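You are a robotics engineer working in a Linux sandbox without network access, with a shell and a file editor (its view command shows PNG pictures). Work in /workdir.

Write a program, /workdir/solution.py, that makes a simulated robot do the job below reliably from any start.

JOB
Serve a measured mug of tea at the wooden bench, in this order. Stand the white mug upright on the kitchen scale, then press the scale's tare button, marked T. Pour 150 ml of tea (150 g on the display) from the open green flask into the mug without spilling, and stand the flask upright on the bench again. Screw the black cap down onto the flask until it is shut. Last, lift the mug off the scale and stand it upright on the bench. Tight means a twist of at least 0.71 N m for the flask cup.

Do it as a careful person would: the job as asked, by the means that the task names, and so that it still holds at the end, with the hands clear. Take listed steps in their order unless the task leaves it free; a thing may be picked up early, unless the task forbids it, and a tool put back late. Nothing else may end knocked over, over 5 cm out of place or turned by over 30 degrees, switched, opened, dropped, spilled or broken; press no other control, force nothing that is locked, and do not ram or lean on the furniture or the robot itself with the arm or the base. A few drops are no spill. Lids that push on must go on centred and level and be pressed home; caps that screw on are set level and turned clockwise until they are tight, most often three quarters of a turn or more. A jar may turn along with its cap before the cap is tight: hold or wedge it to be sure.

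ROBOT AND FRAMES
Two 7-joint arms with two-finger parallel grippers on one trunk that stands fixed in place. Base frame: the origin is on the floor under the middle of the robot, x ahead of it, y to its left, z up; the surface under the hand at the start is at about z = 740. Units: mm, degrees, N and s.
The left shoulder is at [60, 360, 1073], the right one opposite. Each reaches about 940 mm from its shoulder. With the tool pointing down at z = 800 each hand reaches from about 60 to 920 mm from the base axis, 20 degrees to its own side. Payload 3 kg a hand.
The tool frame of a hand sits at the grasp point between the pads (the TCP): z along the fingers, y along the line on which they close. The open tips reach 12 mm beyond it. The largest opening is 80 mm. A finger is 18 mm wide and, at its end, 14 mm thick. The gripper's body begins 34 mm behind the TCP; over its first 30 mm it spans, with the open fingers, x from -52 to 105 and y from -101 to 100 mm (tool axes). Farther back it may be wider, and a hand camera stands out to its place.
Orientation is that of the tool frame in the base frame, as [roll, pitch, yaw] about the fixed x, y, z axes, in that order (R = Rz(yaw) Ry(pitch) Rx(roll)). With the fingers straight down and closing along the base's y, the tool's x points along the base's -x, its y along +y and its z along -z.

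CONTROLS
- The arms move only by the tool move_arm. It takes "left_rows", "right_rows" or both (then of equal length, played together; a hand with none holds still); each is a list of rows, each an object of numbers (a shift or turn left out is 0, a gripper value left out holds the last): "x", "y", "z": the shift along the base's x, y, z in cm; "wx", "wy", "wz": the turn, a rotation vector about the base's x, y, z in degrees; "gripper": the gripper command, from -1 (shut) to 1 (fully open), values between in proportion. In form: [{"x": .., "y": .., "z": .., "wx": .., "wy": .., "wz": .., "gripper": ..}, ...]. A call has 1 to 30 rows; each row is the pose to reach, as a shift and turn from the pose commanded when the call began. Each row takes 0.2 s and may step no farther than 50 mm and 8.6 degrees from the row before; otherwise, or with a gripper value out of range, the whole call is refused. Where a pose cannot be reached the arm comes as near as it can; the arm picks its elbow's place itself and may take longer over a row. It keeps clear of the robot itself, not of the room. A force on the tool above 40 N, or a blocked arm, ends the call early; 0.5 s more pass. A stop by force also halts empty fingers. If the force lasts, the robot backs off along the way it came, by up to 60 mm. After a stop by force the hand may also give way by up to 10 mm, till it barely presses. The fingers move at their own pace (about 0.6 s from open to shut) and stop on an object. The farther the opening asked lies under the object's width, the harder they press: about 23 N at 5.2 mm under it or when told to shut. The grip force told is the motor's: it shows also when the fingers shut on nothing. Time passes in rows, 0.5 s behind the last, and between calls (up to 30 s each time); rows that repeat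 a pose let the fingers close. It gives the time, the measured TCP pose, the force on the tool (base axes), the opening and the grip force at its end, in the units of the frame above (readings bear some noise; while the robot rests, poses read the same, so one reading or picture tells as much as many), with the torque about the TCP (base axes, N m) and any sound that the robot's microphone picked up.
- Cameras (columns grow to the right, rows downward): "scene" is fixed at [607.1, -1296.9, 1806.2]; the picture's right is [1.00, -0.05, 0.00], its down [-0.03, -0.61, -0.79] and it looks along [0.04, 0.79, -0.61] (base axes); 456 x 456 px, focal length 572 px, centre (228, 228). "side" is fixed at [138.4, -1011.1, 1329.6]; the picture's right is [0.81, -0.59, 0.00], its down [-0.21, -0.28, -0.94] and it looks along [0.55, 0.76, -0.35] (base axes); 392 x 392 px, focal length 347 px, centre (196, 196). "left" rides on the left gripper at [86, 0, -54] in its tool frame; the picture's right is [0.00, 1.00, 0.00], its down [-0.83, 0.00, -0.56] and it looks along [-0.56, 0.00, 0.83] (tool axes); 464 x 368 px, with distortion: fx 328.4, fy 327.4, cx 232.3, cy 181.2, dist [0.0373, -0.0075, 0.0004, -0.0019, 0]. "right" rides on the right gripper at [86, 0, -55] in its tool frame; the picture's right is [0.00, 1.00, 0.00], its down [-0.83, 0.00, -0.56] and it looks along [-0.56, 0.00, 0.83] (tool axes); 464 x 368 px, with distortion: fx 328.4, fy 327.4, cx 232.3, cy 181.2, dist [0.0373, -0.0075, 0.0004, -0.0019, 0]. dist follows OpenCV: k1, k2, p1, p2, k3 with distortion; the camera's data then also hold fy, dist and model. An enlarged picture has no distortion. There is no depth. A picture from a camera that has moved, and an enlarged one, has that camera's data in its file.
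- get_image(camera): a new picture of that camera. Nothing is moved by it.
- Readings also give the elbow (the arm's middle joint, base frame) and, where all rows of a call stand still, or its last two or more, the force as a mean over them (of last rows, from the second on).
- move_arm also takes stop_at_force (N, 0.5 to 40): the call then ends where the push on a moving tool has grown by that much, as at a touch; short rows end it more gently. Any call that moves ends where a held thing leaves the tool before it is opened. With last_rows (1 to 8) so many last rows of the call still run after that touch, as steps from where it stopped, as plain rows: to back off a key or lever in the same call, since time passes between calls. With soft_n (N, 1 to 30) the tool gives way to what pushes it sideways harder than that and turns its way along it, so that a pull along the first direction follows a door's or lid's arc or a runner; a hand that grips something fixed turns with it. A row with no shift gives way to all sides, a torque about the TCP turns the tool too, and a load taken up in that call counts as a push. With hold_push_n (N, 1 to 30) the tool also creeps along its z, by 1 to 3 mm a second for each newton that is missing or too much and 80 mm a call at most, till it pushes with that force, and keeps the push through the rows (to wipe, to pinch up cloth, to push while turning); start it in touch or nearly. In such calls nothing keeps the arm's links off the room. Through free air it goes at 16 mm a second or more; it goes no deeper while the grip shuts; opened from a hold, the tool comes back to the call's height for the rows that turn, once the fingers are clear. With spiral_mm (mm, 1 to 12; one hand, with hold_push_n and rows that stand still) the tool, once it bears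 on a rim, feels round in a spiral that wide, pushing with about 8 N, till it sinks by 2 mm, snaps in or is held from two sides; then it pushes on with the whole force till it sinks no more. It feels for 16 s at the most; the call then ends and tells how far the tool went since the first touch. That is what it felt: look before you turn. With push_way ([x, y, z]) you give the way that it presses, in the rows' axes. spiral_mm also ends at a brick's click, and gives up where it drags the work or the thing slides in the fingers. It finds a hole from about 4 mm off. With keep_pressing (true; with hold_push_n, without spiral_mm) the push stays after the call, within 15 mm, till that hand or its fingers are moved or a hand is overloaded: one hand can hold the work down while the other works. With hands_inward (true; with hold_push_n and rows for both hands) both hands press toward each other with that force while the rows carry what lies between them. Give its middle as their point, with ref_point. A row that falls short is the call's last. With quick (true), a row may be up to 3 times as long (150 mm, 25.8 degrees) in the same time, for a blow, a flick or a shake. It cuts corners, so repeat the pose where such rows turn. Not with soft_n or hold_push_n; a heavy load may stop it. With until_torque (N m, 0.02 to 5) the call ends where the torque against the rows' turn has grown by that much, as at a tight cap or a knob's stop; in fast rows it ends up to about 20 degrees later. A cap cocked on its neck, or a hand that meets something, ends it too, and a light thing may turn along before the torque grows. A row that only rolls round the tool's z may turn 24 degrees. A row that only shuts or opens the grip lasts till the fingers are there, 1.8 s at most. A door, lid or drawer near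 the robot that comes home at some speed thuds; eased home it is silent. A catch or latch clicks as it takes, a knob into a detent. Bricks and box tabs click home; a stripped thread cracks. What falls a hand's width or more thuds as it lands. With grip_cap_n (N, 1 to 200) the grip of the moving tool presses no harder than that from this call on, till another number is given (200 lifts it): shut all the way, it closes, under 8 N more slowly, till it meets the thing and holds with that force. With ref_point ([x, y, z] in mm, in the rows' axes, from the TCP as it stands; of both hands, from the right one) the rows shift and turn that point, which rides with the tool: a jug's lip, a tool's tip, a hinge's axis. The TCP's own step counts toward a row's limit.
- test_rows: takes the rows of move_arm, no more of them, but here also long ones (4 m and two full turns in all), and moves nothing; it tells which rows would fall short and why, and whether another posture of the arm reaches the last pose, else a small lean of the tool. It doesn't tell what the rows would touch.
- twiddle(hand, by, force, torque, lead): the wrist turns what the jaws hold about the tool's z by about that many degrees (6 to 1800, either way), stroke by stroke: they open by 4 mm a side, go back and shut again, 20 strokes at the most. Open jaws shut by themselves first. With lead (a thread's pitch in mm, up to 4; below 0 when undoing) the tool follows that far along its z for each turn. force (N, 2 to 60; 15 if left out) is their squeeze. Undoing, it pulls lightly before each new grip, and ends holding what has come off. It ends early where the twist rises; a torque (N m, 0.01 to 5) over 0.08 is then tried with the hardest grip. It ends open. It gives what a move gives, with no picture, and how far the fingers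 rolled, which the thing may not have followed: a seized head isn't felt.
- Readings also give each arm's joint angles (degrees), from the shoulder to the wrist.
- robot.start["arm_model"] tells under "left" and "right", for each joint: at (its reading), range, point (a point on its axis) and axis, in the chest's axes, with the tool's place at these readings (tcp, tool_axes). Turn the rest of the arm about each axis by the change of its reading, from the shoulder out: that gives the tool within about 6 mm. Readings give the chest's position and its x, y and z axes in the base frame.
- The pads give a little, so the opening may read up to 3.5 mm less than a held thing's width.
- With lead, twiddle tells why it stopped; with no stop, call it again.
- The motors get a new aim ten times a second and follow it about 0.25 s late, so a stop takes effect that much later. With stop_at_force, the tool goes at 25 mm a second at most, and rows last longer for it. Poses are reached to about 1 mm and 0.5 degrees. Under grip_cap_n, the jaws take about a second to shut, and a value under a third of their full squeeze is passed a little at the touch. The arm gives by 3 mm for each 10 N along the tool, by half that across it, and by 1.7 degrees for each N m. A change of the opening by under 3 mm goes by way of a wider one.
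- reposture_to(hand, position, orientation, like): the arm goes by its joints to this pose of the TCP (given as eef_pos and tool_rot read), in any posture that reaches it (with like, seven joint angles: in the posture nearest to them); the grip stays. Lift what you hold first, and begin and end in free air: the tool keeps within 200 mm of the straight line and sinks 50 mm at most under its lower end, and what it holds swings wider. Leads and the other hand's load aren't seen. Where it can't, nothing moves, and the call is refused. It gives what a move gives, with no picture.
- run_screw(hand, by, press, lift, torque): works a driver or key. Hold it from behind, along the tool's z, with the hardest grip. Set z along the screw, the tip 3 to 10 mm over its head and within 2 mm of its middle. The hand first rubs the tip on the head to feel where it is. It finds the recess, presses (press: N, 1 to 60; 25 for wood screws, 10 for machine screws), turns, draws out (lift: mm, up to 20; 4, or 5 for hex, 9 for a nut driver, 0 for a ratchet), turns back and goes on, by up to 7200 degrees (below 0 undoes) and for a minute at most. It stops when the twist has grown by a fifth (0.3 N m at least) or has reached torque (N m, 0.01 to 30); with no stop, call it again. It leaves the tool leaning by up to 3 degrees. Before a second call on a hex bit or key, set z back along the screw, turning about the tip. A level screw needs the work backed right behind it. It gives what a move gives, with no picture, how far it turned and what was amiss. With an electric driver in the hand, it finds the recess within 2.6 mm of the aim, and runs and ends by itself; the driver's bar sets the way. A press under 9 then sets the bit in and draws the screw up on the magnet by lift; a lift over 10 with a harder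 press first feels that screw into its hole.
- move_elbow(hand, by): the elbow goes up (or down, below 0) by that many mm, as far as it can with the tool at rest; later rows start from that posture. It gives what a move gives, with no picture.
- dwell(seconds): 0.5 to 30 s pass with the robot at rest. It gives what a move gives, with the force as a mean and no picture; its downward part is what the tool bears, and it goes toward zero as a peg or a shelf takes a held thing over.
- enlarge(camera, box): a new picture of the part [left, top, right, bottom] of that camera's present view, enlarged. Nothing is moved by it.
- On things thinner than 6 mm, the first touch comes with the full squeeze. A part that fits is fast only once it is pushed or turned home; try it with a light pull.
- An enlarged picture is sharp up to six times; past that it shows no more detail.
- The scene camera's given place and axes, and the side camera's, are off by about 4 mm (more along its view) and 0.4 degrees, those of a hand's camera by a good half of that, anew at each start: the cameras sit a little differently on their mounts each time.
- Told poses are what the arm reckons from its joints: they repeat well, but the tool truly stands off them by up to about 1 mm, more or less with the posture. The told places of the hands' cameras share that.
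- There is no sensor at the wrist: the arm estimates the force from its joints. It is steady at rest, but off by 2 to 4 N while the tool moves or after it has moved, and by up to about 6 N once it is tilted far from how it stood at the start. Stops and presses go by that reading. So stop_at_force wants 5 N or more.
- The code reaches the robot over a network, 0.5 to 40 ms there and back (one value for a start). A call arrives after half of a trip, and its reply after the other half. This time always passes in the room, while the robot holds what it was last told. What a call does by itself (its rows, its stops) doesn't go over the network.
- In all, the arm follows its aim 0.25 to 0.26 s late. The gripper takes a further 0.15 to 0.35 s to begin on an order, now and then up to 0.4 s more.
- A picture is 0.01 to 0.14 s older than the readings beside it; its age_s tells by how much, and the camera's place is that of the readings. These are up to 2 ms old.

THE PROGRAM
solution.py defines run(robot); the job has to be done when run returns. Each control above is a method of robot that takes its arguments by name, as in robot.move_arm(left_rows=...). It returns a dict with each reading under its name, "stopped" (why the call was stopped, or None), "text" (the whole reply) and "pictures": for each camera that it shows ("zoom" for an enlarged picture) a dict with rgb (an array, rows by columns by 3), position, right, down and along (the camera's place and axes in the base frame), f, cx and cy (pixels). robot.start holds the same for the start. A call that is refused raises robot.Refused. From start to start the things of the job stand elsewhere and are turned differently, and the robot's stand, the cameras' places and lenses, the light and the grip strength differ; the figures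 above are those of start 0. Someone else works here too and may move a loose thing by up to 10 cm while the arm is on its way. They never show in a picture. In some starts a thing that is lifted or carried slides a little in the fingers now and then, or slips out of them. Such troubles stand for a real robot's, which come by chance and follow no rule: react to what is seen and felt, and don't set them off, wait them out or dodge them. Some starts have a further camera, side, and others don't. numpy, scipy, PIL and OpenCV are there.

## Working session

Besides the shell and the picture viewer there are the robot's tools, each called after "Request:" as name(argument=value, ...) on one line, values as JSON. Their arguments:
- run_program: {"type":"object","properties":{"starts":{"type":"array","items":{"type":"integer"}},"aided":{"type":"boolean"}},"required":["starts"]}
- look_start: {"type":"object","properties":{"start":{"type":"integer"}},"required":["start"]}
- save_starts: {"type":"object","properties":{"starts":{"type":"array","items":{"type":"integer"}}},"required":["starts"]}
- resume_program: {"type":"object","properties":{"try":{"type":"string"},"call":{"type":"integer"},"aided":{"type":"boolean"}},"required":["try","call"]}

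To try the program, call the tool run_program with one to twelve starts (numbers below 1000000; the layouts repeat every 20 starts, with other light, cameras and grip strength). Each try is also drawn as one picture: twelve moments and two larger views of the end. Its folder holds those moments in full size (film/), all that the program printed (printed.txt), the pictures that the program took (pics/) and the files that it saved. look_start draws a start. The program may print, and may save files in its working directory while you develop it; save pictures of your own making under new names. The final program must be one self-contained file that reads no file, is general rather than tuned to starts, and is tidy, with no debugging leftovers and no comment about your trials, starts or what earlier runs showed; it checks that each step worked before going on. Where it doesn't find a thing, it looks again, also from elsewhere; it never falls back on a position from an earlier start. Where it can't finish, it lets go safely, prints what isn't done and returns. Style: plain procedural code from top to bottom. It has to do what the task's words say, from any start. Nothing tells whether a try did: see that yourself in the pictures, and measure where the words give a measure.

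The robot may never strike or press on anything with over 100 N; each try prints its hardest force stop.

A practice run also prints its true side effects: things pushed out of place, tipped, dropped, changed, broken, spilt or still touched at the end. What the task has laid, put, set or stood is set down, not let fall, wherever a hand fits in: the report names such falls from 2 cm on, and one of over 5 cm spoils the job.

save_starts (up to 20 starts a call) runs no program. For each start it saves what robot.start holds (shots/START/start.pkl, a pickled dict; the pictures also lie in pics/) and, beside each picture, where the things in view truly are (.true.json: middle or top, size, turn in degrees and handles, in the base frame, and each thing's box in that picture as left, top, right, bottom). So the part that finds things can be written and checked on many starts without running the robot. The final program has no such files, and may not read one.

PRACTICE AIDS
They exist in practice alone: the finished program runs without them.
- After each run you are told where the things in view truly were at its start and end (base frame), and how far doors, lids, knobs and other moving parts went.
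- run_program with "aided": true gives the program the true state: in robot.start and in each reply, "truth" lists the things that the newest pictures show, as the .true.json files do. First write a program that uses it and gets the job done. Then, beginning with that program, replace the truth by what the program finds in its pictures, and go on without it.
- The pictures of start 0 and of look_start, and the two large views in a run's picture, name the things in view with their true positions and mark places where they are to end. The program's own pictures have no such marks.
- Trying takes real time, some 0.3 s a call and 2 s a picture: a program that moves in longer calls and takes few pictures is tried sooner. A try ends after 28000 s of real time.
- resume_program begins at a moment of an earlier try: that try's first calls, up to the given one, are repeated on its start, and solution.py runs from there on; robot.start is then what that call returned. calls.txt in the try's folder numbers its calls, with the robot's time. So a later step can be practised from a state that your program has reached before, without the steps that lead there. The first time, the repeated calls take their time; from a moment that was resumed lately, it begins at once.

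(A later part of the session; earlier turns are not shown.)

```bash
cd /workdir && wc -l src/*.py && cat build.sh && cat src/a_head.py src/b_arm.py
```

```text
  186 src/a_head.py
  192 src/b_arm.py
   42 src/c_fake.py
  335 src/c_see.py
  177 src/d_plan.py
  385 src/e_job.py
   78 src/z_dbg.py
 1395 total
cd /workdir
S="src/a_head.py src/b_arm.py src/c_see.py src/d_plan.py src/e_job.py"
case $1 in
 test) cat $S tests/$2.py src/z_dbg.py > solution.py;;
 dbg) cat $S src/z_dbg.py > solution.py;;
 *) cat $S > solution.py;;
esac
python -m py_compile solution.py && wc -l solution.py
"""Serve a measured mug of tea: mug on the scale, tare, pour, cap the flask, mug on the bench.

The right hand carries the mug by its rim, presses the tare button, reads the display and steadies
the flask. The left hand pours and screws the cap on. Lengths are in mm, angles in degrees.
"""
import re

import cv2
import numpy as np
from scipy.spatial.transform import Rotation

UP = np.array([0.0, 0.0, 1.0])
BENCH = 740.0
PAN = BENCH + 18
PORTION, ENOUGH = 150, 147
TIGHT = 0.9
# The gripper command for fingers astride the mug's wall, and the squeeze for carrying the light cap.
ASTRIDE, GENTLE = -0.1, 10

# Round things as cones, with (radius, height) at the foot and at the top. The cup is the cap upside down.
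SHAPE = {'mug': ((38, 2), (40, 95)), 'flask': ((38, 2), (38, 190)), 'neck': ((27, 197), (27.3, 253)),
         'cap': ((37.3, 1), (34, 61)), 'cup': ((34, 5), (37.3, 65))}
BORE = {'mug': 35.7, 'neck': 23, 'cup': 29}
HANDLE = np.array([[46, 0, 79], [56, 0, 81], [66, 0, 75], [72, 0, 62], [70, 0, 48], [62, 0, 35], [50, 0, 25]])
# Heights on the flask: its mouth, and the cap's lower edge when it is shut.
MOUTH, SHUT = 253, 199
# Places on the scale, from the middle of its pan, with the display toward -x.
PLATE = np.array([-18.0, 0, 0])
PLATE_HALF = np.array([110.0, 85])
BUTTON = np.array([-104.0, -55, 3])
DISPLAY = np.array([-104.0, 0.5, 0.5])
DISPLAY_HALF = np.array([12.2, 30.5])
# Heights of the grips above the foot of each thing.
RIM_GRIP, POUR_GRIP, HOLD_GRIP, CAP_GRIP = 68, 135, 85, 39

HANDS = ('left', 'right')
OTHER = {'left': 'right', 'right': 'left'}
SIDE = {'left': 1, 'right': -1}
DOWN_POSTURE = np.array([5.0, -5, 5, 110, 0, 80, 10])
LEVEL_POSTURE = np.array([60.0, 10, -35, 130, -110, 65, -35])
# The gripper's body, camera and wrist as balls (x, y, z, radius) in the tool frame.
GRIPPER = np.array([[0, y, -64, 31] for y in (-72, -36, 0, 36, 72)]
                   + [[86, 0, -54, 28], [50, 0, -70, 22], [-32, 0, -58, 24]]
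                   + [[0, y, -120, 46] for y in (-40, 0, 40)] + [[0, 0, -185, 54], [0, 0, -245, 50]], float)
# The forearm as balls (part of the way from wrist to elbow, inward offset, radius).
FOREARM = np.array([[0, 0, 56], [0, 75, 56], [0.18, 80, 48], [0.36, 55, 52], [0.55, 0, 62], [0.8, 0, 70], [1, 0, 80]])
# Edges of the white strip on an open finger, in the tool frame.
FINGER_EDGES = np.array([[[11.2, 48, 6.1], [11.2, 48, -5.4]], [[9.2, 47, -7.4], [-3.8, 47, -7.4]]])
# Held things as balls in the tool frame.
LOAD = {None: np.zeros((0, 4)), 'mug': [[0, -45, 30, 45], [0, 45, 30, 45]], 'cap': [[0, 0, 8, 42]],
        'flask': [[x, 0, 5, 41] for x in (-102, -55, -10, 30)] + [[95, 0, 5, 30]]}

# The least likeness at which a thing counts as found from above; from near by, somewhat less will do.
SURE = {'flask': 0.28, 'neck': 0.4, 'scale': 0.6, 'mug': 0.6, 'cap': 0.46}
# The display's signs, as nine rows of six shades of ink.
SIGNS = {'0': '168861 594494 770077 860068 860068 860068 770077 495494 158851',
         '1': '148710 678810 417810 007810 007810 007810 007810 227822 888888',
         '2': '168861 694496 440078 000286 002882 038720 287100 794333 888888',
         '3': '168861 684596 330087 002484 008961 001387 430068 784487 278872',
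         '4': '001870 006980 028680 064580 371580 741581 898998 222682 000481',
         '5': '588884 682221 670100 787861 785596 110078 320078 783496 278861',
         '6': '048861 395495 671011 864651 886596 870078 780068 495386 158862',
         '7': '899988 333387 000482 001860 005820 018600 039400 059200 068100',
         '8': '168861 683395 770186 484483 278871 771187 860078 782286 268862',
         '9': '168851 684495 870077 870078 695598 167568 120077 684594 178850',
         'g': '278657 682288 860068 860058 871078 497678 034258 462176 168762'}

state = {}
world = {}
held = {}
mounts = {}


class Trouble(Exception):
    """A step did not come out as it should."""


# ---------------------------------------------------------------- geometry

def toward(angle):
    a = np.radians(angle)
    return np.stack([np.cos(a), np.sin(a), np.zeros_like(a)], -1)


def bearing(v):
    return np.degrees(np.arctan2(v[..., 1], v[..., 0]))


def wrap(angle):
    return (angle + 180) % 360 - 180


def apart(a, b):
    return np.linalg.norm((a - b)[..., :2], axis=-1)


def off_line(points, a, b):
    """Level distance from the points to the stretch between a and b."""
    way = (b - a) * [1, 1, 0]
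    part = np.clip(((points - a) * way).sum(-1) / (way * way).sum(-1), 0, 1)
    return apart(points, a + part[..., None] * way)


def grid(*axes):
    return np.stack(np.meshgrid(*axes, indexing='ij'), -1).reshape(-1, len(axes)).astype(float)


def tool(heading, lean=0, roll=0):
    """Fingers leaning from straight down toward the heading; at roll 0 the camera is behind them."""
    angles = np.stack(np.broadcast_arrays(heading, 180 - np.asarray(lean), roll), -1)
    return Rotation.from_euler('ZYZ', angles, degrees=True)


def level(heading, tip=0):
    """Fingers level with the camera on top, tipped to the right."""
    return tool(heading, 90, 180 + np.asarray(tip))


def back(pose, by):
    return pose[0] - by * pose[1].apply(UP), pose[1]


def above(pose, by):
    return pose[0] + np.multiply.outer(by, UP), pose[1]


def between(a, b, part):
    turn = (b[1] * a[1].inv()).as_rotvec()
    return a[0] + part * (b[0] - a[0]), Rotation.from_rotvec(part * turn) * a[1]


def view(target, heading, elevation, distance):
    """The tool pose from which a hand's camera looks straight at the target."""
    turn = tool(heading, 56 - np.asarray(elevation))
    ray = turn.apply([-0.56, 0, 0.83]) * np.asarray(distance)[..., None]
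    return target - ray - turn.apply([86, 0, -54]), turn


def turned(points, angle):
    return points @ Rotation.from_euler('z', angle, degrees=True).as_matrix().T


def on_scale(place):
    return world['scale'] + turned(place, world['scale turn'])


def off_scale(spots):
    """Level distance from places to the scale's plate."""
    local = turned(spots - on_scale(PLATE), -world['scale turn'])
    return np.linalg.norm(np.maximum(abs(local[:, :2]) - PLATE_HALF, 0), axis=1)


def spot_room(spots, skip):
    """Distance from places on the bench to its edges and to the other things."""
    low, high = world['bench']
    room = np.minimum(np.minimum(spots[:, :2] - low, high - spots[:, :2]).min(1), off_scale(spots))
    for x, y, radius, _ in posts(skip):
        room = np.minimum(room, apart(spots, np.array([x, y, 0])) - radius)
    return room


def posts(skip):
    """The things in the way, as upright cylinders (x, y, radius, top)."""
    parts = [('flask', world['flask'], 38, 195), ('flask', world['flask'], 28, MOUTH),
             ('cap', world['cap'], 37, 66), ('mug', world['mug'], 40, 95),
             ('handle', world['mug'] + 60 * toward(world['handle']), 17, 85)]
    if 'flask' in skip and is_capped():
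        skip += ('cap',)
    return [(p[0], p[1], radius, p[2] + height) for name, p, radius, height in parts if name not in skip]


def is_capped():
    return 'cap' in world and world['cap'][2] > PAN + 50


def is_seated():
    return is_capped() and world['cap'][2] < BENCH + SHUT + 12


def is_on_pan():
    return apart(world['mug'], world['scale']) < 34


def load_of(hand):
    return held['name'] if held.get('hand') == hand else None


# ---------------------------------------------------------------- planning

def chain(hand, joints):
    """Tool poses, joint points and joint axes for many sets of joint angles."""
    model = state['arm_model'][hand]
    turn = np.tile(np.array(state['chest axes']).T, (len(joints), 1, 1))
    shift = np.array(state['chest position'])
    points, axes = [], []
    for angle, at, point, axis in zip(joints.T, model['at'], model['point'], model['axis']):
        points.append(turn @ point + shift)
        axes.append(turn @ axis)
        turn = turn @ Rotation.from_rotvec(np.outer(angle - at, axis), degrees=True).as_matrix()
        shift = points[-1] - turn @ point
    return turn @ model['tcp'] + shift, turn @ np.transpose(model['tool_axes']), np.stack(points, 1), np.stack(axes, 1)


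def solve(hand, pose, joints, rounds):
    """Joint angles for many poses, by small steps from the given ones, and how far each falls short."""
    low, high = np.transpose(state['arm_model'][hand]['range'])
    for _ in range(rounds):
        tcp, turn, points, axes = chain(hand, joints)
        twist = (pose[1] * Rotation.from_matrix(turn).inv()).as_rotvec()
        error = np.hstack([(pose[0] - tcp) / 300, twist])
        jacobian = np.concatenate([np.cross(axes, tcp[:, None] - points) / 300, axes], 2).transpose(0, 2, 1)
        ease = -0.05 * ((2 * joints - low - high) / (high - low))[..., None] ** 7
        square = jacobian @ jacobian.transpose(0, 2, 1) + 1e-3 * np.eye(6)
        step = (ease + jacobian.transpose(0, 2, 1) @ np.linalg.solve(square, error[..., None] - jacobian @ ease))[..., 0]
        step *= 0.35 / np.maximum(abs(step).max(1, keepdims=True), 0.35)
        joints = np.clip(joints + np.degrees(step), low, high)
    return joints, 300 * np.linalg.norm(error, axis=1)


def balls(hand, joints, gap=80, load=None):
    """Centres and radii of balls that fill the fingers, their load, the gripper and the forearm."""
    tcp, turn, points, axes = chain(hand, joints)
    fingers = [[0, s * (gap / 2 + r - 4), z, r] for s in (1, -1) for z, r in ((2, 11), (-20, 15))]
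    local = np.vstack([fingers, LOAD[load], GRIPPER])
    wrist, elbow, inward = points[:, 4:5], points[:, 3:4], -SIDE[hand] * axes[:, 5:6]
    forearm = wrist + FOREARM[:, :1] * (elbow - wrist) + FOREARM[:, 1:2] * inward
    centres = np.concatenate([tcp[:, None] + local[:, :3] @ turn.transpose(0, 2, 1), forearm], 1)
    return centres, np.r_[local[:, 3], FOREARM[:, 2]]


def strain(hand, route, joints, skip=(), gap=80, load=None, parts=1, alone=False):
    """How awkward each of many routes is, by its room and its joints' play, and the joints at its end."""
    count = max(len(np.atleast_2d(p)) for p, _ in route)
    joints = np.broadcast_to(joints, (count, 7))
    low, high = np.transpose(state['arm_model'][hand]['range'])
    low[3] = 32
    others, other_radii = balls(OTHER[hand], joints_of(OTHER[hand])[None])
    poses = [between(a, b, (k + 1) / parts) for a, b in zip(route, route[1:]) for k in range(parts)]
    costs = []
    for pose in route[:1] + poses:
        before = joints
        joints, short = solve(hand, pose, joints, 6 if costs else 16)
        centres, radii = balls(hand, joints, gap, load)
        room = world['bench'][1][0] - centres[..., 0]
        loose = slice(4 + len(LOAD[load]), None)
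        room[:, loose] = np.minimum(room[:, loose], centres[:, loose, 2] - PAN + 20)
        for x, y, radius, top in posts(skip):
            beside = np.maximum(apart(centres, np.array([x, y, 0])) - radius, 0)
            room = np.minimum(room, np.hypot(beside, np.maximum(centres[..., 2] - top, 0)))
        if not alone:
            gaps = np.linalg.norm(centres[:, :, None] - others[0], axis=3) - other_radii
            room = np.minimum(room, gaps.min(2) - 15)
        room = (room - radii).min(1)
        play = np.minimum(joints - low, high - joints).min(1)
        costs.append((np.maximum(40 - room, 0) / 10) ** 2 + 10 * np.maximum(8 - room, 0)
                     + (np.maximum(22 - play, 0) / 5) ** 2 + 20 * np.maximum(short - 2, 0)
                     + (abs(joints - before).max(1) / 60) ** 2)
    return np.max(costs, 0) + 0.2 * np.mean(costs, 0), joints


def cheapest(cost, what):
    if not len(cost) or cost.min() > 100:
        raise Trouble('no room or reach to ' + what)
    return cost.argmin()


def shoulder(hand):
    return chain(hand, joints_of(hand)[None])[2][0, 0]


# ---------------------------------------------------------------- moving

def call(control, **arguments):
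    """Use a control and keep its readings. A link that leant on something counts as a stop."""
    reply = control(**arguments)
    leaning = [line for line in reply['text'].splitlines() if 'leant on' in line]
    state.update(reply, stopped=reply['stopped'] or '; '.join(leaning))
    if held and ('left the tool' in state['stopped'] or state[held['hand'] + '_grip_width'] < 2):
        name = held['name']
        held.clear()
        raise Trouble('the %s has slipped out of the fingers' % name)
    return state


def joints_of(hand):
    return np.array(state[hand + '_joint angles'], float)


def pose_of(hand):
    return np.array(state[hand + '_eef_pos'], float), Rotation.from_euler('xyz', state[hand + '_tool_rot'], degrees=True)


def glide(robot, hand, pose, step=35, turn=7, gripper=None, start=None, **options):
    """Go straight to the pose, at so many mm and degrees a row. Returns why it stopped, if it did."""
    while True:
        here, start = start or pose_of(hand), None
        shift, twist = pose[0] - here[0], (pose[1] * here[1].inv()).as_rotvec(degrees=True)
        count = int(max(np.linalg.norm(shift) / step, np.linalg.norm(twist) / turn)) + 1
        rows = [dict(zip(('x', 'y', 'z', 'wx', 'wy', 'wz'), (np.r_[shift / 10, twist] * (k + 1) / count).tolist()))
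                for k in range(min(count, 30))]
        if gripper is not None:
            rows[0]['gripper'] = gripper
        stopped = call(robot.move_arm, **{hand + '_rows': rows}, **options)['stopped']
        if stopped or count <= 30 or np.linalg.norm(pose_of(hand)[0] - here[0]) < 1:
            return stopped


def move(robot, hand, pose, within=6, **options):
    """A glide that has to arrive."""
    for _ in range(3):
        glide_on(robot, hand, pose, **options)
        miss = np.linalg.norm(pose_of(hand)[0] - pose[0])
        if miss < within:
            return
    if miss > 6:
        raise Trouble('the %s hand fell short by %.0f mm' % (hand, miss))


def travel(robot, hand, pose, **options):
    """Move to the pose, over whatever stands in the way."""
    here, load = pose_of(hand), load_of(hand)
    skip = ('mug', 'handle') if load == 'mug' else (load,)
    height, rise, sink = grid(np.arange(min(here[0][2], pose[0][2]), 1260, 40), (0, 1), (0, 1)).T
    route = [here, above(here, rise * (height - here[0][2])), above(pose, sink * (height - pose[0][2])), pose]
    cost, _ = strain(hand, route, joints_of(hand), skip, state[hand + '_grip_width'], load, parts=6)
    length = sum(np.linalg.norm(b[0] - a[0], axis=-1) for a, b in zip(route, route[1:]))
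    best = (cost + length / 300).argmin()
    for (places, turn), end in ((route[1], here), (route[2], pose)):
        if abs(places[best, 2] - end[0][2]) > 5:
            glide_on(robot, hand, (places[best], turn), **options)
    move(robot, hand, pose, **options)


def glide_on(robot, hand, pose, **options):
    """A glide to a point on the way, which need not be met exactly."""
    stopped = glide(robot, hand, pose, **options)
    if stopped:
        raise Trouble('the %s hand was stopped: %s' % (hand, stopped))


def grip(robot, hand, command, squeeze=200):
    call(robot.move_arm, **{hand + '_rows': [{'gripper': command}] * 3}, grip_cap_n=squeeze)
    return state[hand + '_grip_width']


def lookout(hand, shift=(0, 0)):
    ahead = np.clip(world['bench'][1][0] - 330, 560, 680) if 'bench' in world else 680
    return view(np.array([ahead + shift[0], 230 * SIDE[hand] - 30 + shift[1], BENCH]), 0, 72, 590)


def ready(hand):
    return np.array([640.0, 230 * SIDE[hand], 1150]), level(30 * SIDE[hand])


def is_level(hand):
    return pose_of(hand)[1].apply(UP)[2] > -0.55


def swing(robot, hand, pose, posture):
    """Change between the posture for pointing down and the one for level fingers."""
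    like, _ = solve(hand, pose, posture[None], 30)
    reply = call(robot.reposture_to, hand=hand, position=pose[0].tolist(), like=like[0].tolist(),
                 orientation=(pose[1] * Rotation.from_rotvec([0, 2e-3, 0])).as_euler('xyz', degrees=True).tolist())
    if reply['stopped']:
        raise Trouble('the %s arm was stopped: %s' % (hand, reply['stopped']))


def park(robot, hand):
    """Bring an empty hand up to where its camera overlooks its half of the bench."""
    place, turn = pose_of(hand)
    if is_level(hand):
        travel(robot, hand, ready(hand), gripper=1)
    elif abs(joints_of(hand) - DOWN_POSTURE)[::2].max() > 80:
        glide_on(robot, hand, (np.r_[place[:2], max(place[2], BENCH + 380)], turn), gripper=1)
    else:
        travel(robot, hand, lookout(hand), gripper=1)
        return
    swing(robot, hand, lookout(hand), DOWN_POSTURE)
```

```bash
cd /workdir && cat src/e_job.py
```

```text
# ---------------------------------------------------------------- handling

def take(robot, hand, name, pose, widths, squeeze=200):
    """Ease the open fingers round the thing and shut them; the opening tells whether it is there."""
    if glide(robot, hand, pose, step=5, stop_at_force=8) and np.linalg.norm(pose_of(hand)[0] - pose[0]) > 4:
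        raise Trouble('the fingers met the %s on their way in' % name)
    width = grip(robot, hand, -1, squeeze)
    if not widths[0] < width < widths[1]:
        raise Trouble('the grip on the %s is %.0f mm wide' % (name, width))


def lift(robot, hand, name, pose, by):
    held.update(hand=hand, name=name, home=pose, foot=world[name], slide=0)
    move(robot, hand, above(pose, by), step=12)
    check_load(robot)


def set_down(robot, pose, foot):
    """Lower the held thing until it stands, let go and draw the fingers clear."""
    hand, height = held['hand'], np.inf
    while height - pose_of(hand)[0][2] > 4 and pose_of(hand)[0][2] > pose[0][2] + 3:
        height = pose_of(hand)[0][2]
        if not glide(robot, hand, above(pose, -10), step=3, stop_at_force=6):
            raise Trouble('nothing bears the ' + held['name'])
    world[held['name']] = foot
    held.clear()
    let_go(robot, hand)


def put_away(robot):
    """Stand the held thing right below the hand or, where there is no room, where it was taken."""
    hand, name, home, foot = (held[key] for key in ('hand', 'name', 'home', 'foot'))
    place, turn = pose_of(hand)
    below = place + (turn * home[1].inv()).apply(foot - home[0])
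    if below[2] < BENCH + 70 and spot_room(below[None], (name, 'handle')) > 38:
        set_down(robot, above((place, turn), BENCH - below[2]), np.r_[below[:2], BENCH])
        return
    glide_on(robot, hand, above((place, turn), 70 if name == 'cap' else held['slide'] + 10), step=12)
    travel(robot, hand, above(home, held['slide'] + 35), step=18, turn=4)
    set_down(robot, home, foot)


def let_go(robot, hand):
    astride = hand == 'right' and not is_level(hand) and state['right_grip_width'] < 40
    grip(robot, hand, ASTRIDE if astride else 1)
    glide_on(robot, hand, back(pose_of(hand), 80), step=14)


def carry_mug(robot, spots):
    """Pinch the mug's wall with the right hand and stand the mug on the best of the spots."""
    heading, side, lean, goal, goal_heading = plan_mug(*spots)
    travel(robot, 'right', back(rim_pose(world['mug'], heading, side, lean), 95), gripper=1)
    picture = see(robot, 'right')
    confirm(picture, 'mug')
    if world['mug'][2] == BENCH:
        find_handle([picture], world['mug'])
    if abs(wrap(world['handle'] - heading - 90 * side)) < 35:
        raise Trouble('the handle is in the way')
    move(robot, 'right', back(rim_pose(world['mug'], heading, side, lean), 54), step=15, gripper=ASTRIDE)
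    confirm(see(robot, 'right'), 'mug')
    pinch, put = rim_pose(world['mug'], heading, side, lean), rim_pose(goal, goal_heading, side, lean)
    move(robot, 'right', back(pinch, 48))
    take(robot, 'right', 'mug', pinch, (2, 12))
    rise, legs = PAN + 18 - world['mug'][2], int(apart(goal, world['mug']) / 90) + 1
    start, end = above(pinch, rise), above(put, PAN + 18 - goal[2])
    lift(robot, 'right', 'mug', pinch, rise)
    for leg in range(legs):
        move(robot, 'right', above(between(start, end, (leg + 1) / legs), held['slide']), step=18, turn=4)
        check_load(robot)
    set_down(robot, put, goal)
    world['handle'] += goal_heading - heading
    grip(robot, 'right', 1)
    confirm(see(robot, 'right'), 'mug')


def grip_flask(robot, hand, height):
    """Close level fingers round the standing flask, looking again as they near it."""
    heading = plan_body_grip(hand, height)
    swing(robot, hand, ready(hand), LEVEL_POSTURE)
    travel(robot, hand, back(body_pose(world['flask'], heading, height), 100), gripper=1)
    confirm(see(robot, hand), 'flask')
    move(robot, hand, back(body_pose(world['flask'], heading, height), 55), step=15, within=1)
    confirm(see(robot, hand), 'flask')
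    pose = body_pose(world['flask'], heading, height)
    move(robot, hand, back(pose, 45), within=0.6)
    take(robot, hand, 'flask', pose, (70, 78))
    return pose


def stand_flask(robot):
    foot, heading = plan_stand()
    pose = body_pose(foot, heading, POUR_GRIP)
    travel(robot, 'left', above(pose, 45 + held['slide']), step=18, turn=3)
    set_down(robot, pose, foot)
    locate(see(robot, 'left'), 'flask')
    park(robot, 'left')


def watch_display(robot):
    """Aim the right camera at the scale, see that the mug is on it, and return what the display shows."""
    for attempt in range(3):
        travel(robot, 'right', plan_watch(attempt), gripper=1)
        picture = see(robot, 'right')
        confirm(picture, 'scale')
        confirm(picture, 'mug')
        if not is_on_pan():
            raise Trouble('the mug is off the pan')
        world['display box'] = (np.tile(project(picture, on_scale(DISPLAY)), 2) + [-60, -48, 60, 48]).astype(int).tolist()
        grams = read_display(robot)
        if grams is not None:
            return grams
    raise Trouble('the display cannot be read')


def steady_reading(robot):
    grams = None
    for _ in range(6):
        call(robot.dwell, seconds=0.5)
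        before, grams = grams, read_display(robot)
        if grams is not None and grams == before:
            return grams
    raise Trouble('the display does not settle')


def tip_of_flask():
    return np.degrees(np.arccos(np.clip(pose_of('left')[1].apply([1, 0, 0])[2], -1, 1)))


def run_tea(robot, style, tip, grams):
    """Tip the flask on in small steps so that the flow eases off toward the portion. Returns the last tip."""
    settled = grams > PORTION / 2
    clock, rate, step, unread = state['clock'], 0.0, 0.0, 0
    while unread < 2:
        # The display reads a few grams high until it has settled once.
        goal, most = (PORTION - 2, 0.3) if settled else (PORTION + 3, 0.8)
        if grams + 0.7 * rate >= goal:
            break
        if tip > 110:
            raise Trouble('the flask is empty at %d g' % grams)
        wanted = np.clip((goal - grams) / 4 - 2, 2, 10)
        step = np.clip(0.5 * (np.cbrt(wanted) - np.cbrt(rate)) + 0.023 * wanted - 0.4 * step, -1, most)
        step = 0 if unread else 1.5 if grams < 2 else step
        glide_on(robot, 'left', pour_pose(tip + step, *style), start=pour_pose(tip, *style))
        tip += step
        reading = read_display(robot)
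        unread = unread + 1 if reading is None else 0
        if not unread:
            settled = settled or PORTION / 2 < reading < grams - 1
            rate = 0.45 * rate + 0.55 * max(reading - grams, 0) / (state['clock'] - clock)
            grams, clock = reading, state['clock']
    return tip


def move_cap(robot, opening):
    """Pick the stray cap up with leaning fingers, and set it down on a free spot and nearer to upright."""
    plan = plan_cap_move(opening)
    for part in (0.5, 1):
        glide_on(robot, 'left', (pose_of('left')[0], tool(part * plan[0])))
    travel(robot, 'left', back(cap_route(opening, *plan)[0], 110))
    call(robot.move_elbow, hand='left', by=300)
    if abs(examine_cap(see(robot, 'left')) @ opening) < 0.9:
        return
    pick, *way, put = cap_route(opening, *plan)
    move(robot, 'left', back(pick, 60), step=15, within=1)
    take(robot, 'left', 'cap', pick, (64, 77), GENTLE)
    held.update(hand='left', name='cap', home=pick, foot=world['cap'], slide=0)
    for pose in way:
        move(robot, 'left', pose, step=18, turn=6)
        call(robot.move_elbow, hand='left', by=300)
    set_down(robot, put, plan[1])


def ready_cap(robot):
    """See that the cap stands with its opening down where it can be taken from above; if not, bring that about."""
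    for _ in range(7):
        travel(robot, 'left', plan_cap_view())
        opening = examine_cap(see(robot, 'left'))
        park(robot, 'left')
        if opening[2] < 0 and cap_costs()[0].min() < 30:
            return
        move_cap(robot, opening)
        park(robot, 'left')
    raise Trouble('the cap does not come to stand')


def take_cap(robot):
    cost, heading = cap_costs()
    turn = tool(heading[cheapest(cost, 'take the cap')])
    travel(robot, 'left', (world['cap'] + 136 * UP, turn))
    confirm(see(robot, 'left'), 'cap')
    move(robot, 'left', (world['cap'] + 90 * UP, turn), step=15, within=1)
    confirm(see(robot, 'left'), 'cap')
    pose = world['cap'] + CAP_GRIP * UP, turn
    move(robot, 'left', above(pose, 45), within=0.6)
    take(robot, 'left', 'cap', pose, (64, 77), GENTLE)
    lift(robot, 'left', 'cap', pose, 30)


def take_cap_from_neck(robot, turn):
    """Grip the cap on the flask; one that has not gone over the neck is lifted."""
    near = world['flask'] + grid(*[range(-12, 13, 2)] * 2, range(SHUT, MOUTH + 4, 2))
    world['cap'] = measure(see(robot, 'left'), 'cap', near, np.eye(3))
    pose = world['cap'] + CAP_GRIP * UP, turn
    move(robot, 'left', above(pose, 45), within=0.6)
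    take(robot, 'left', 'cap', pose, (64, 77))
    if not is_seated():
        lift(robot, 'left', 'cap', pose, 20)


def seat_cap(robot, turn):
    """Lower the cap over the neck, by where it is seen to sit in the fingers."""
    foot = world['flask'] + (SHUT + 4) * UP
    travel(robot, 'left', (foot + (CAP_GRIP + 70) * UP, turn), step=22, within=1)
    grip(robot, 'left', -1)
    check_load(robot)
    place = pose_of('left')[0]
    near = place + turn.apply(grid(range(-12, 13, 2), [0], range(CAP_GRIP - 6, CAP_GRIP + 21, 2)))
    seat = place + foot - measure(see(robot, 'left'), 'cap', near, np.eye(3)), turn
    move(robot, 'left', above(seat, 58), step=6, within=0.5)
    glide(robot, 'left', above(seat, -6), step=4, stop_at_force=7)
    if pose_of('left')[0][2] > seat[0][2] + 25:
        call(robot.move_arm, left_rows=[{}] * 4, hold_push_n=10, spiral_mm=5)
    call(robot.move_arm, left_rows=[{}] * 6, hold_push_n=10)
    if pose_of('left')[0][2] > seat[0][2] + 12 or state['left_grip_width'] < 60:
        raise Trouble('the cap does not go over the neck')
    held.clear()
    world['cap'] = foot


def tighten(robot):
    """Start the cap on its thread, turn until the twist rises, and go on with a fresh grip until it turns no more."""
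    call(robot.move_arm, left_rows=[{'wz': 8.0 * k} for k in range(1, 6)], hold_push_n=8)
    call(robot.move_arm, left_rows=[{'wz': -8.0 * k} for k in range(1, 21)], hold_push_n=8, until_torque=TIGHT)
    for _ in range(5):
        reply = call(robot.twiddle, hand='left', by=720, force=23, torque=TIGHT, lead=3)
        if not 70 < state['right_grip_width'] < 78:
            raise Trouble('the flask has left the right hand')
        if reply['stopped'] and 'torque' not in reply['stopped']:
            raise Trouble('the turning was stopped: ' + reply['stopped'])
        if reply['stopped'] and abs(reply['fingers rolled']) < 20:
            return
    raise Trouble('the cap does not get tight')


# ---------------------------------------------------------------- the steps

def first_look(robot):
    find_bench(look_down(robot, (0, 0)))
    survey(robot)


def mug_on_scale(robot):
    if not is_on_pan():
        carry_mug(robot, pan_spots())
    if watch_display(robot) < 50:
        raise Trouble('the scale does not bear the mug')


def tare(robot):
    if not is_on_pan():
        carry_mug(robot, pan_spots())
    watch_display(robot)
    heading, lean = plan_press()
    press = button_pose(heading, lean)
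    travel(robot, 'right', above(press, 40), gripper=-1)
    move(robot, 'right', above(press, 12), step=10, within=1)
    glide(robot, 'right', above(press, -7), step=2, stop_at_force=6)
    move(robot, 'right', above(press, 60))
    watch_display(robot)
    if abs(steady_reading(robot)) > 1:
        raise Trouble('the display is not at zero')
    park(robot, 'right')


def pour(robot):
    if world.get('tea', 0) >= ENOUGH:
        return
    if not is_on_pan():
        carry_mug(robot, pan_spots())
        park(robot, 'right')
    survey(robot, 'flask', 'cap')
    lift(robot, 'left', 'flask', grip_flask(robot, 'left', POUR_GRIP), 45)
    style = plan_pour()
    travel(robot, 'left', pour_pose(0, *style), step=18, turn=3)
    world['flask'] = pose_of('left')[0] - POUR_GRIP * UP
    check_load(robot)
    grams = watch_display(robot)
    tip = 60
    try:
        for angle in (20, 40, tip):
            move(robot, 'left', pour_pose(angle, *style), step=15, turn=4)
            check_load(robot)
        for _ in range(5):
            if grams >= ENOUGH:
                break
            move(robot, 'left', pour_pose(tip, *style), turn=0.7)
            tip = run_tea(robot, style, tip, grams) - 1.5
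            move(robot, 'left', pour_pose(tip - 4, *style))
            grams = steady_reading(robot)
            print('POURED', grams, tip)
    finally:
        for angle in (50, 25, 0):
            if held and angle < tip_of_flask():
                glide(robot, 'left', pour_pose(angle, *style), step=15, turn=4)
    world['tea'] = steady_reading(robot)
    check_load(robot)
    park(robot, 'right')
    stand_flask(robot)
    if world['tea'] < ENOUGH:
        raise Trouble('the mug holds %d g' % world['tea'])


def close_flask(robot):
    survey(robot, 'flask', 'cap')
    if closing_costs(world['flask'][None])[0] > 30:
        lift(robot, 'left', 'flask', grip_flask(robot, 'left', POUR_GRIP), 45)
        stand_flask(robot)
    if not is_capped():
        ready_cap(robot)
    grip_flask(robot, 'right', HOLD_GRIP)
    turn = tool(bearing(world['flask'] - shoulder('left')))
    top = max(BENCH + MOUTH + 75, world['cap'][2] + 136)
    travel(robot, 'left', (np.r_[world['flask'][:2], top], turn), gripper=1)
    if is_capped():
        take_cap_from_neck(robot, turn)
    else:
        confirm(see(robot, 'left'), 'neck')
        take_cap(robot)
    if held:
        seat_cap(robot, turn)
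    tighten(robot)
    let_go(robot, 'left')
    foot = measure(see(robot, 'left'), 'cap', world['cap'] + grid(*[range(-8, 9, 2)] * 3), np.eye(3))
    print('CAP', foot - world['flask'])
    if abs(foot[2] - BENCH - SHUT) > 5:
        raise Trouble('the cap is not down')
    let_go(robot, 'right')
    park(robot, 'left')
    park(robot, 'right')


def mug_on_bench(robot):
    if world['mug'][2] > BENCH:
        carry_mug(robot, bench_spots())
    park(robot, 'right')
    survey(robot, 'mug')
    if world['mug'][2] > BENCH or off_scale(world['mug'][None]) < 40:
        raise Trouble('the mug is not clear of the scale')


def clear_hands(robot):
    """Set down what is held, draw the fingers away from whatever they are at, and bring the hands up."""
    if held:
        put_away(robot)
    for hand in HANDS:
        place = pose_of(hand)[0]
        if place[2] < BENCH + 300 and any(apart(place, world[name]) < 70 for name in SHAPE if name in world):
            let_go(robot, hand)
    for hand in HANDS:
        park(robot, hand)


def run(robot):
    state.update(robot.start)
    steps = [(first_look, 'find the things'), (mug_on_scale, 'stand the mug on the scale'), (tare, 'tare the scale'),
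             (pour, 'pour the tea'), (close_flask, 'screw the cap on'), (mug_on_bench, 'stand the mug on the bench')]
    for number, (step, aim) in enumerate(steps):
        for attempt in range(10):
            try:
                if attempt:
                    clear_hands(robot)
                    survey(robot)
                step(robot)
                break
            except (Trouble, robot.Refused) as trouble:
                print('While trying to %s: %s.' % (aim, trouble))
        else:
            try:
                clear_hands(robot)
            except (Trouble, robot.Refused) as trouble:
                print('While letting go: %s.' % trouble)
            print('Not done: %s.' % '; '.join(aim for _, aim in steps[number:]))
            return
    print('Done: %d g of tea served, flask shut.' % world['tea'])
```

```bash
cd /workdir && cat src/c_see.py
```

```text
# ---------------------------------------------------------------- seeing

def project(picture, points):
    offset = points - picture['position']
    depth = np.maximum(offset @ picture['along'], 1.0)
    x, y = offset @ picture['right'] / depth, offset @ picture['down'] / depth
    k1, k2, p1, p2 = picture.get('dist', np.zeros(4))[:4]
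    r = np.minimum(x * x + y * y, 2.0)
    gain = 1 + k1 * r + k2 * r * r + 2 * p1 * y + 2 * p2 * x
    return np.stack([picture['cx'] + picture['f'] * (x * gain + p2 * r),
                     picture['cy'] + picture.get('fy', picture['f']) * (y * gain + p1 * r)], -1) - 0.5


def reframe(picture, now, then):
    """The picture as if its camera had been carried along from one pose to another."""
    turn = then[1] * now[1].inv()
    axes = {key: turn.apply(picture[key]) for key in ('right', 'down', 'along')}
    return dict(picture, position=then[0] + turn.apply(picture['position'] - now[0]), **axes)


def sample(image, pixels):
    """The image at these pixels; not a number outside it."""
    at = np.resize(np.clip(pixels, -9, 9999).astype(np.float32), (pixels.size // 1000 + 1, 500, 2))
    values = cv2.remap(image, at, None, cv2.INTER_LINEAR, borderValue=(np.nan,) * 4)
    return np.resize(values, pixels.shape[:-1] + image.shape[2:])


def blur(image, by):
    return cv2.GaussianBlur(image.astype(np.float32), (0, 0), by)


def ramp(values, zero, one):
    return np.clip((values - zero) / (one - zero), 0, 1)


def see(robot, camera):
    """A new picture, with maps of its edges and colours, and without the hand's own fingers."""
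    picture = dict(call(robot.get_image, camera=camera)['pictures'][camera])
    red, green, blue = blur(picture['rgb'], 0.8).transpose(2, 0, 1)
    light = red + green + blue + 30
    warm, green = blur((red - blue) / light, 0.7), blur((green - (red + blue) / 2) / light, 0.7)
    split = cv2.threshold(np.uint8(255 * ramp(warm, -0.1, 0.2)), 0, 1, cv2.THRESH_OTSU)[0] * 0.3 / 255 - 0.1
    wood, leaf = ramp(warm, split - 0.02, split + 0.02), ramp(green, 0.025, 0.06)
    shade = np.log(light / np.median(light[warm > split]))
    grey = (1 - wood) * (1 - leaf)
    picture['tone'] = np.dstack([shade, 4 * warm, 4 * green])
    white, black = grey * ramp(shade, -0.5, 0.1), (1 - wood / 2) * (1 - leaf) * ramp(shade, 0.4, 0)
    picture['colour'] = dict(bench=wood, flask=leaf, neck=leaf, scale=grey,
                             mug=white, handle=white, cap=black, cup=black)
    across, down = (cv2.Sobel(picture['tone'], -1, k, 1 - k, scale=1 / 8) for k in (1, 0))
    xx, yy, xy = (blur((a * b).sum(2), 1.2) for a, b in ((across, across), (down, down), (across, down)))
    picture['grain'] = np.dstack([xx - yy, 2 * xy]) / (xx + yy + 4e-4)[..., None]
    if camera in HANDS:
        place, turn = pose_of(camera)
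        gap = state[camera + '_grip_width'] / 2
        if camera not in mounts:
            mounts[camera] = find_mount(picture, place, turn)
        picture['position'] = place + turn.apply(mounts[camera])
        for side in (1, -1):
            finger = grid((-12, 13), (side * (gap - 3), side * (gap + 32)), (-34, 13))
            hide(picture, place + turn.apply(finger))
    return picture


def hide(picture, points):
    """Blank the part of the picture that a body with these corners covers."""
    hull = cv2.convexHull(np.clip(project(picture, points), -4000, 4000).astype(np.int32))
    covered = cv2.fillConvexPoly(np.zeros(picture['rgb'].shape[:2], np.uint8), hull, 1) > 0
    picture['grain'][covered] = picture['tone'][covered] = np.nan


def hide_round(pictures, foot, height):
    ring = foot + 42 * toward(np.arange(0, 360, 30))
    for picture in pictures:
        hide(picture, np.vstack([ring, ring + height * UP]))


def contour(picture, name, feet, turn, count=24):
    """The edges that a thing shows from each foot, as the starts and ends of short strokes."""
    parts = np.linspace(0, 1, count // 3 + 1)
    if name == 'handle':
        lines = [turned(HANDLE, turn)]
    elif name in ('scale', 'panel'):
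        middle, half = (PLATE, PLATE_HALF) if name == 'scale' else (DISPLAY, DISPLAY_HALF)
        corners = turned(middle + np.c_[half * [[1, 1], [1, -1], [-1, -1], [-1, 1], [1, 1]], np.zeros(5)], turn)
        lines = [a + np.outer(0.1 + 0.8 * parts, b - a) for a, b in zip(corners, corners[1:])]
        if name == 'panel':
            lines.append(turned(BUTTON + 9 * toward(np.linspace(0, 360, count)), turn))
    else:
        (r0, h0), (r1, h1) = SHAPE[name]
        eye = picture['position'] - feet[:, None]
        widened = r0 + (r1 - r0) * (eye[..., 2] - h0) / (h1 - h0)
        edge = np.degrees(np.arccos(np.clip(widened / np.hypot(eye[..., 0], eye[..., 1] + 1e-6), -1, 1)))
        ring, radii, heights = np.linspace(0, 360, count + 1), r0 + (r1 - r0) * parts, h0 + (h1 - h0) * parts
        lines = [(-ring, r1, h1), (edge * (1 - 2 * parts), r0, h0), (-edge, radii, heights),
                 (edge, radii[::-1], heights[::-1])] + ([(ring, BORE[name], h1)] if name in BORE else [])
        lines = [toward(bearing(eye) + angle) * np.c_[radius] + np.c_[height] * UP for angle, radius, height in lines]
    lines = [feet[:, None] + line for line in lines]
    return np.hstack([line[:, :-1] for line in lines]), np.hstack([line[:, 1:] for line in lines])


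def strokes(picture, starts, ends):
    """Middles, outward normals and lengths of strokes in the picture."""
    a, b = project(picture, starts), project(picture, ends)
    length = np.linalg.norm(b - a, axis=-1) + 1e-6
    return (a + b) / 2, (b - a)[..., ::-1] * [1, -1] / length[..., None], length


def alignment(picture, middle, normal):
    """From 1 where an edge in the picture runs along a stroke to -1 where one crosses it."""
    grain, x, y = sample(picture['grain'], middle), normal[..., 0], normal[..., 1]
    return grain[..., 0] * (x * x - y * y) + grain[..., 1] * 2 * x * y


def likeness(pictures, name, feet, turn):
    """How well the thing's contour from each foot lies along edges with its colour inside, from 0 to 1."""
    totals = 0
    for picture in pictures:
        middle, normal, length = strokes(picture, *contour(picture, name, feet, turn))
        along = alignment(picture, middle, normal)
        inside = sample(picture['colour'][name], middle - 2.5 * normal * (name != 'handle'))
        if name == 'flask':
            inside -= 0.7 * sample(picture['colour'][name], middle + 3.5 * normal)
        length = np.minimum(length, 30)
        weight = length * np.isfinite(along + inside) / length.sum(1, keepdims=True)
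        totals = totals + np.nansum([weight * along, weight * inside, weight], axis=2)
    along, inside, _ = totals / (np.maximum(totals[2], 0.45) + 0.05)
    return (0.15 + 0.85 * along) * inside + (name == 'handle') * 0.3 * np.maximum(1 - totals[2], 0)


def search(pictures, name, feet, turns=(0,)):
    """The best likeness among the feet and turns, with its foot and turn."""
    scores = np.array([likeness(pictures, name, feet, turn) for turn in turns])
    return scores.max(), feet[scores.max(0).argmax()], turns[scores.max(1).argmax()]


def snap(picture, starts, ends, ways, reach):
    """The shift along the given ways that lays the strokes on the edges within so many pixels."""
    middle, normal, length = strokes(picture, starts, ends)
    offsets = np.arange(-reach, reach + 0.1, 0.25)
    line = middle[:, None] + normal[:, None] * offsets[:, None]
    step = np.linalg.norm(sample(picture['tone'], line + normal[:, None])
                          - sample(picture['tone'], line - normal[:, None]), axis=-1)
    seen = length * np.isfinite(step).all(1)
    step = np.nan_to_num(step) * (1 - 0.4 * (offsets / reach) ** 2)
    found, trust = offsets[step.argmax(1)], seen * ramp(step.max(1), 0.015, 0.1)
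    effect = np.stack([((strokes(picture, starts + way, ends + way)[0] - middle) * normal).sum(1) for way in ways], 1)
    weight = trust
    for spread in (reach, reach / 2, 1.5, 1, 1):
        steps = np.linalg.solve(effect.T @ (effect * weight[:, None]) + np.eye(len(ways)), effect.T @ (weight * found))
        weight = trust / (1 + ((found - effect @ steps) / spread) ** 2) ** 2
    return steps @ ways


def find_mount(picture, place, turn):
    """The true place of a hand's camera in the tool frame, from where the open fingers appear."""
    lines = [place + turn.apply(np.linspace(a, b, 16)[::s] * [1, s, 1]) for a, b in FINGER_EDGES for s in (1, -1)]
    starts, ends = np.vstack([line[:-1] for line in lines]), np.vstack([line[1:] for line in lines])
    shifts = grid(*[range(-8, 9)] * 3)[:, None]
    middle, normal, _ = strokes(picture, starts + shifts, ends + shifts)
    light = blur(picture['rgb'].mean(2), 2)
    step = np.maximum(sample(light, middle + 4 * normal) - sample(light, middle - 4 * normal), 0)
    shift = shifts[(np.nansum(step.reshape(len(shifts), len(lines), -1), 2) + 150).prod(1).argmax(), 0]
    for reach in (4, 2.5):
        shift = shift + snap(picture, starts + shift, ends + shift, np.eye(3), reach)
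    return turn.inv().apply(picture['position'] - shift - place)


def look_down(robot, shift):
    for hand in HANDS:
        if np.linalg.norm(pose_of(hand)[0] - lookout(hand, shift)[0]) > 25:
            glide_on(robot, hand, lookout(hand, shift))
    return [see(robot, hand) for hand in HANDS]


def find_bench(pictures):
    xs, ys = np.arange(200, 1200, 5), np.arange(-800, 800, 5)
    wood = np.any([sample(p['colour']['bench'], project(p, grid(xs, ys, [BENCH]))) > 0.5 for p in pictures], 0)
    wood = wood.reshape(len(xs), len(ys))
    xs, ys = xs[wood.sum(1) > 60], ys[wood.sum(0) > 30]
    if len(xs) > 40 and len(ys) > 80:
        world['bench'] = np.array([xs[0], ys[0]]) + 15, np.array([xs[-1], ys[-1]]) - 15


def find_handle(pictures, foot):
    """Note which way the mug's handle points; where it seems hidden, an earlier sighting stands."""
    hide_round(pictures, foot, 95)
    score, _, turn = search(pictures, 'handle', foot[None], range(0, 360, 5))
    if score > 0.4 or len(pictures) > 1:
        world['handle'] = turn


def find_lay(pictures, foot):
    """How the cap near the foot stands or lies: its likeness, its foot and the way that its opening points."""
    for step in (3, 1):
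        fits = []
        for end in (UP, *toward(np.arange(0, 360, 10.0))):
            turn = Rotation.from_rotvec(90 * np.cross(end, UP), degrees=True)
            middle = foot + (33 if end[2] else 36) * UP, Rotation.identity()
            end_on = [reframe(picture, middle, (33 * UP, turn)) for picture in pictures]
            for shape, opening in (('cap', -end), ('cup', end)):
                score, place, _ = search(end_on, shape, turn.apply(step * grid(range(-7, 8), range(-7, 8), [0])))
                fits.append((score, foot + turn.inv().apply(place), opening))
        score, foot, opening = max(fits, key=lambda fit: fit[0])
    return score, foot, opening


def find_cap_on_flask(pictures):
    """Whether the cap is on the flask. One that has gone over the neck counts as there even if it is not seen."""
    score, foot, _ = search(pictures, 'cap', world['flask'] + grid(*[range(-12, 13, 3)] * 2, range(SHUT, MOUTH + 4, 3)))
    if score > SURE['cap'] or is_seated():
        world['cap'] = world['flask'] + SHUT * UP if is_seated() else foot
        return True
    return False


def find(pictures, name):
    """Search the whole bench for a thing and note its place. Returns whether it is there."""
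    low, high = world['bench']
    feet = grid(range(low[0] - 30, high[0], 6), range(low[1], high[1], 6), [PAN if name == 'scale' else BENCH])
    if name in ('mug', 'cap'):
        feet[off_scale(feet) == 0, 2] = PAN
    score, foot, turn = search(pictures, name, feet, range(-21, 22, 7) if name == 'scale' else [0])
    if score < SURE[name] and name == 'cap':
        score, foot, _ = find_lay(pictures, foot)
    if score < SURE[name]:
        return False
    if name == 'scale':
        world['scale turn'] = turn
    if name == 'mug' and (foot[2] == BENCH or 'handle' not in world):
        find_handle(pictures, foot)
    world[name] = foot
    return True


def survey(robot, *names):
    """Find the things from above, or all of them if none is named; for a missing one, look from elsewhere too."""
    missing, pictures = list(names or ('flask', 'scale', 'mug', 'cap')), []
    for shift in ((0, 0), (-90, 140), (60, -140), (-90, -140), (60, 140)):
        pictures += look_down(robot, shift)
        if 'bench' not in world:
            find_bench(pictures)
        for name, height in (('flask', 265), ('scale', 0), ('mug', 95), ('cap', 0)):
            if name in missing:
                if 'bench' not in world or not find(pictures, name):
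                    break
                missing.remove(name)
            if name == 'flask' and 'cap' in missing and find_cap_on_flask(pictures):
                missing.remove('cap')
            if height:
                hide_round(pictures, world[name], height)
        if not missing:
            return
    raise Trouble('the %s cannot be found' % missing[0])


def measure(picture, name, feet, ways):
    """The exact foot of a thing that is near one of the feet."""
    score, foot, turn = search([picture], name, feet, [world['scale turn']])
    if name == 'scale':
        score, foot, turn = search([picture], name, foot + grid(*[range(-6, 7, 2)] * 2, [0]), turn + np.array([-3.5, 0, 3.5]))
        world['scale turn'] = turn
    for reach in (6, 3, 3):
        starts, ends = contour(picture, 'panel' if name == 'scale' else name, foot[None], turn, 72)
        foot = foot + snap(picture, starts[0], ends[0], ways, reach)
    if max(score, likeness([picture], name, foot[None], turn)[0]) < 0.6 * SURE[name]:
        raise Trouble('the %s is not to be seen where it should be' % name)
    return foot


def locate(picture, name):
    """Measure a standing thing from near by. Returns how far it is from where it was thought to be."""
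    thing = 'flask' if name == 'neck' else name
    before = world[thing]
    world[thing] = measure(picture, name, before + grid(*[range(-104, 105, 2)] * 2, [0]), np.eye(3)[:2])
    return apart(before, world[thing])


def confirm(picture, name):
    """Measure a standing thing; if it has been moved, the step has to begin anew."""
    moved = locate(picture, name)
    if moved > 18:
        raise Trouble('the %s has moved by %.0f mm' % (name, moved))


def examine_cap(picture):
    """Measure a cap that may have fallen over. Returns the way that its opening points."""
    _, foot, _ = search([picture], 'cap', world['cap'] + grid(*[range(-105, 106, 3)] * 2, [0]))
    score, foot, opening = find_lay([picture], foot)
    if score < 0.8 * SURE['cap']:
        raise Trouble('the cap is not to be seen where it should be')
    world['cap'] = foot
    return opening


def check_load(robot):
    """See how far the held thing has slid down in the fingers; more than a little calls for a new grip."""
    hand, name = held['hand'], held['name']
    picture = reframe(see(robot, hand), pose_of(hand), held['home'])
    side = held['home'][1].apply([0, 1, 0])
    offsets = grid(np.arange(-3, 56, 1.5), range(-3, 4), np.arange(-4.5, 5, 1.5))
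    feet = held['foot'] + offsets @ [-UP, side, np.cross(side, UP)]
    parts = [contour(picture, part, feet, 0) for part in (('flask', 'neck') if name == 'flask' else (name,))]
    middle, normal, length = strokes(picture, *(np.hstack(ends) for ends in zip(*parts)))
    inside, outside = (sample(picture['colour'][name], middle + by * normal) for by in (-8, 8))
    along = alignment(picture, middle, normal)
    length = np.minimum(length, 40) * np.isfinite(along)
    scores = np.nansum(length * (along + 1.5 * (inside - outside)), 1) / (length.sum(1) + 800)
    scores -= 0.002 * (offsets[:, 1:] ** 2).sum(1)
    held['slide'] = max(offsets[scores.argmax(), 0], 0) if scores.max() > 0.1 else 40
    if held['slide'] > 13:
        raise Trouble('the %s has slid in the fingers' % name)


def read_display(robot):
    """The grams on the display, or None if it shows anything else."""
    zoom = call(robot.enlarge, camera='right', box=world['display box'])['pictures']['zoom']
    place, turn = pose_of('right')
    flat = on_scale(DISPLAY + grid(np.arange(20, -20, -0.25), np.arange(38, -38, -0.25), [0])).reshape(160, 304, 3)
    flat = np.nan_to_num(sample(blur(zoom['rgb'], 0.7), project(dict(zoom, position=place + turn.apply(mounts['right'])), flat)))
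    x, y = cv2.minMaxLoc(cv2.blur(2 * flat[..., 1] - flat[..., 0] - flat[..., 2], (244, 98))[49:-49, 122:-122])[3]
    window = flat[y + 3:y + 94, x + 6:x + 238].mean(2)
    ink = 1 - window / np.maximum(cv2.blur(cv2.morphologyEx(window, cv2.MORPH_CLOSE, np.ones((25, 25))), (15, 15)), 1)
    ink = ramp(ink, 0, max(np.percentile(ink, 97), 0.1))
    text = ''
    for x, y, width, height, area in sorted(cv2.connectedComponentsWithStats(np.uint8(ink > 0.55))[2][1:].tolist()):
        if area > 80 and height < 20:
            text += '-'
        elif area > 80:
            for part in np.array_split(ink[y:y + height, x:x + width], max(round(width / height / 0.8), 1), axis=1):
                shades = 9 * cv2.resize(part, (6, 9), interpolation=cv2.INTER_AREA).ravel()
                miss, sign = min((np.std(shades - [int(c) for c in rows if c != ' ']), sign) for sign, rows in SIGNS.items())
                text += sign if miss < 1.5 else '?'
    return int(text[:-1]) if re.fullmatch(r'-?\d+g', text) else None
```

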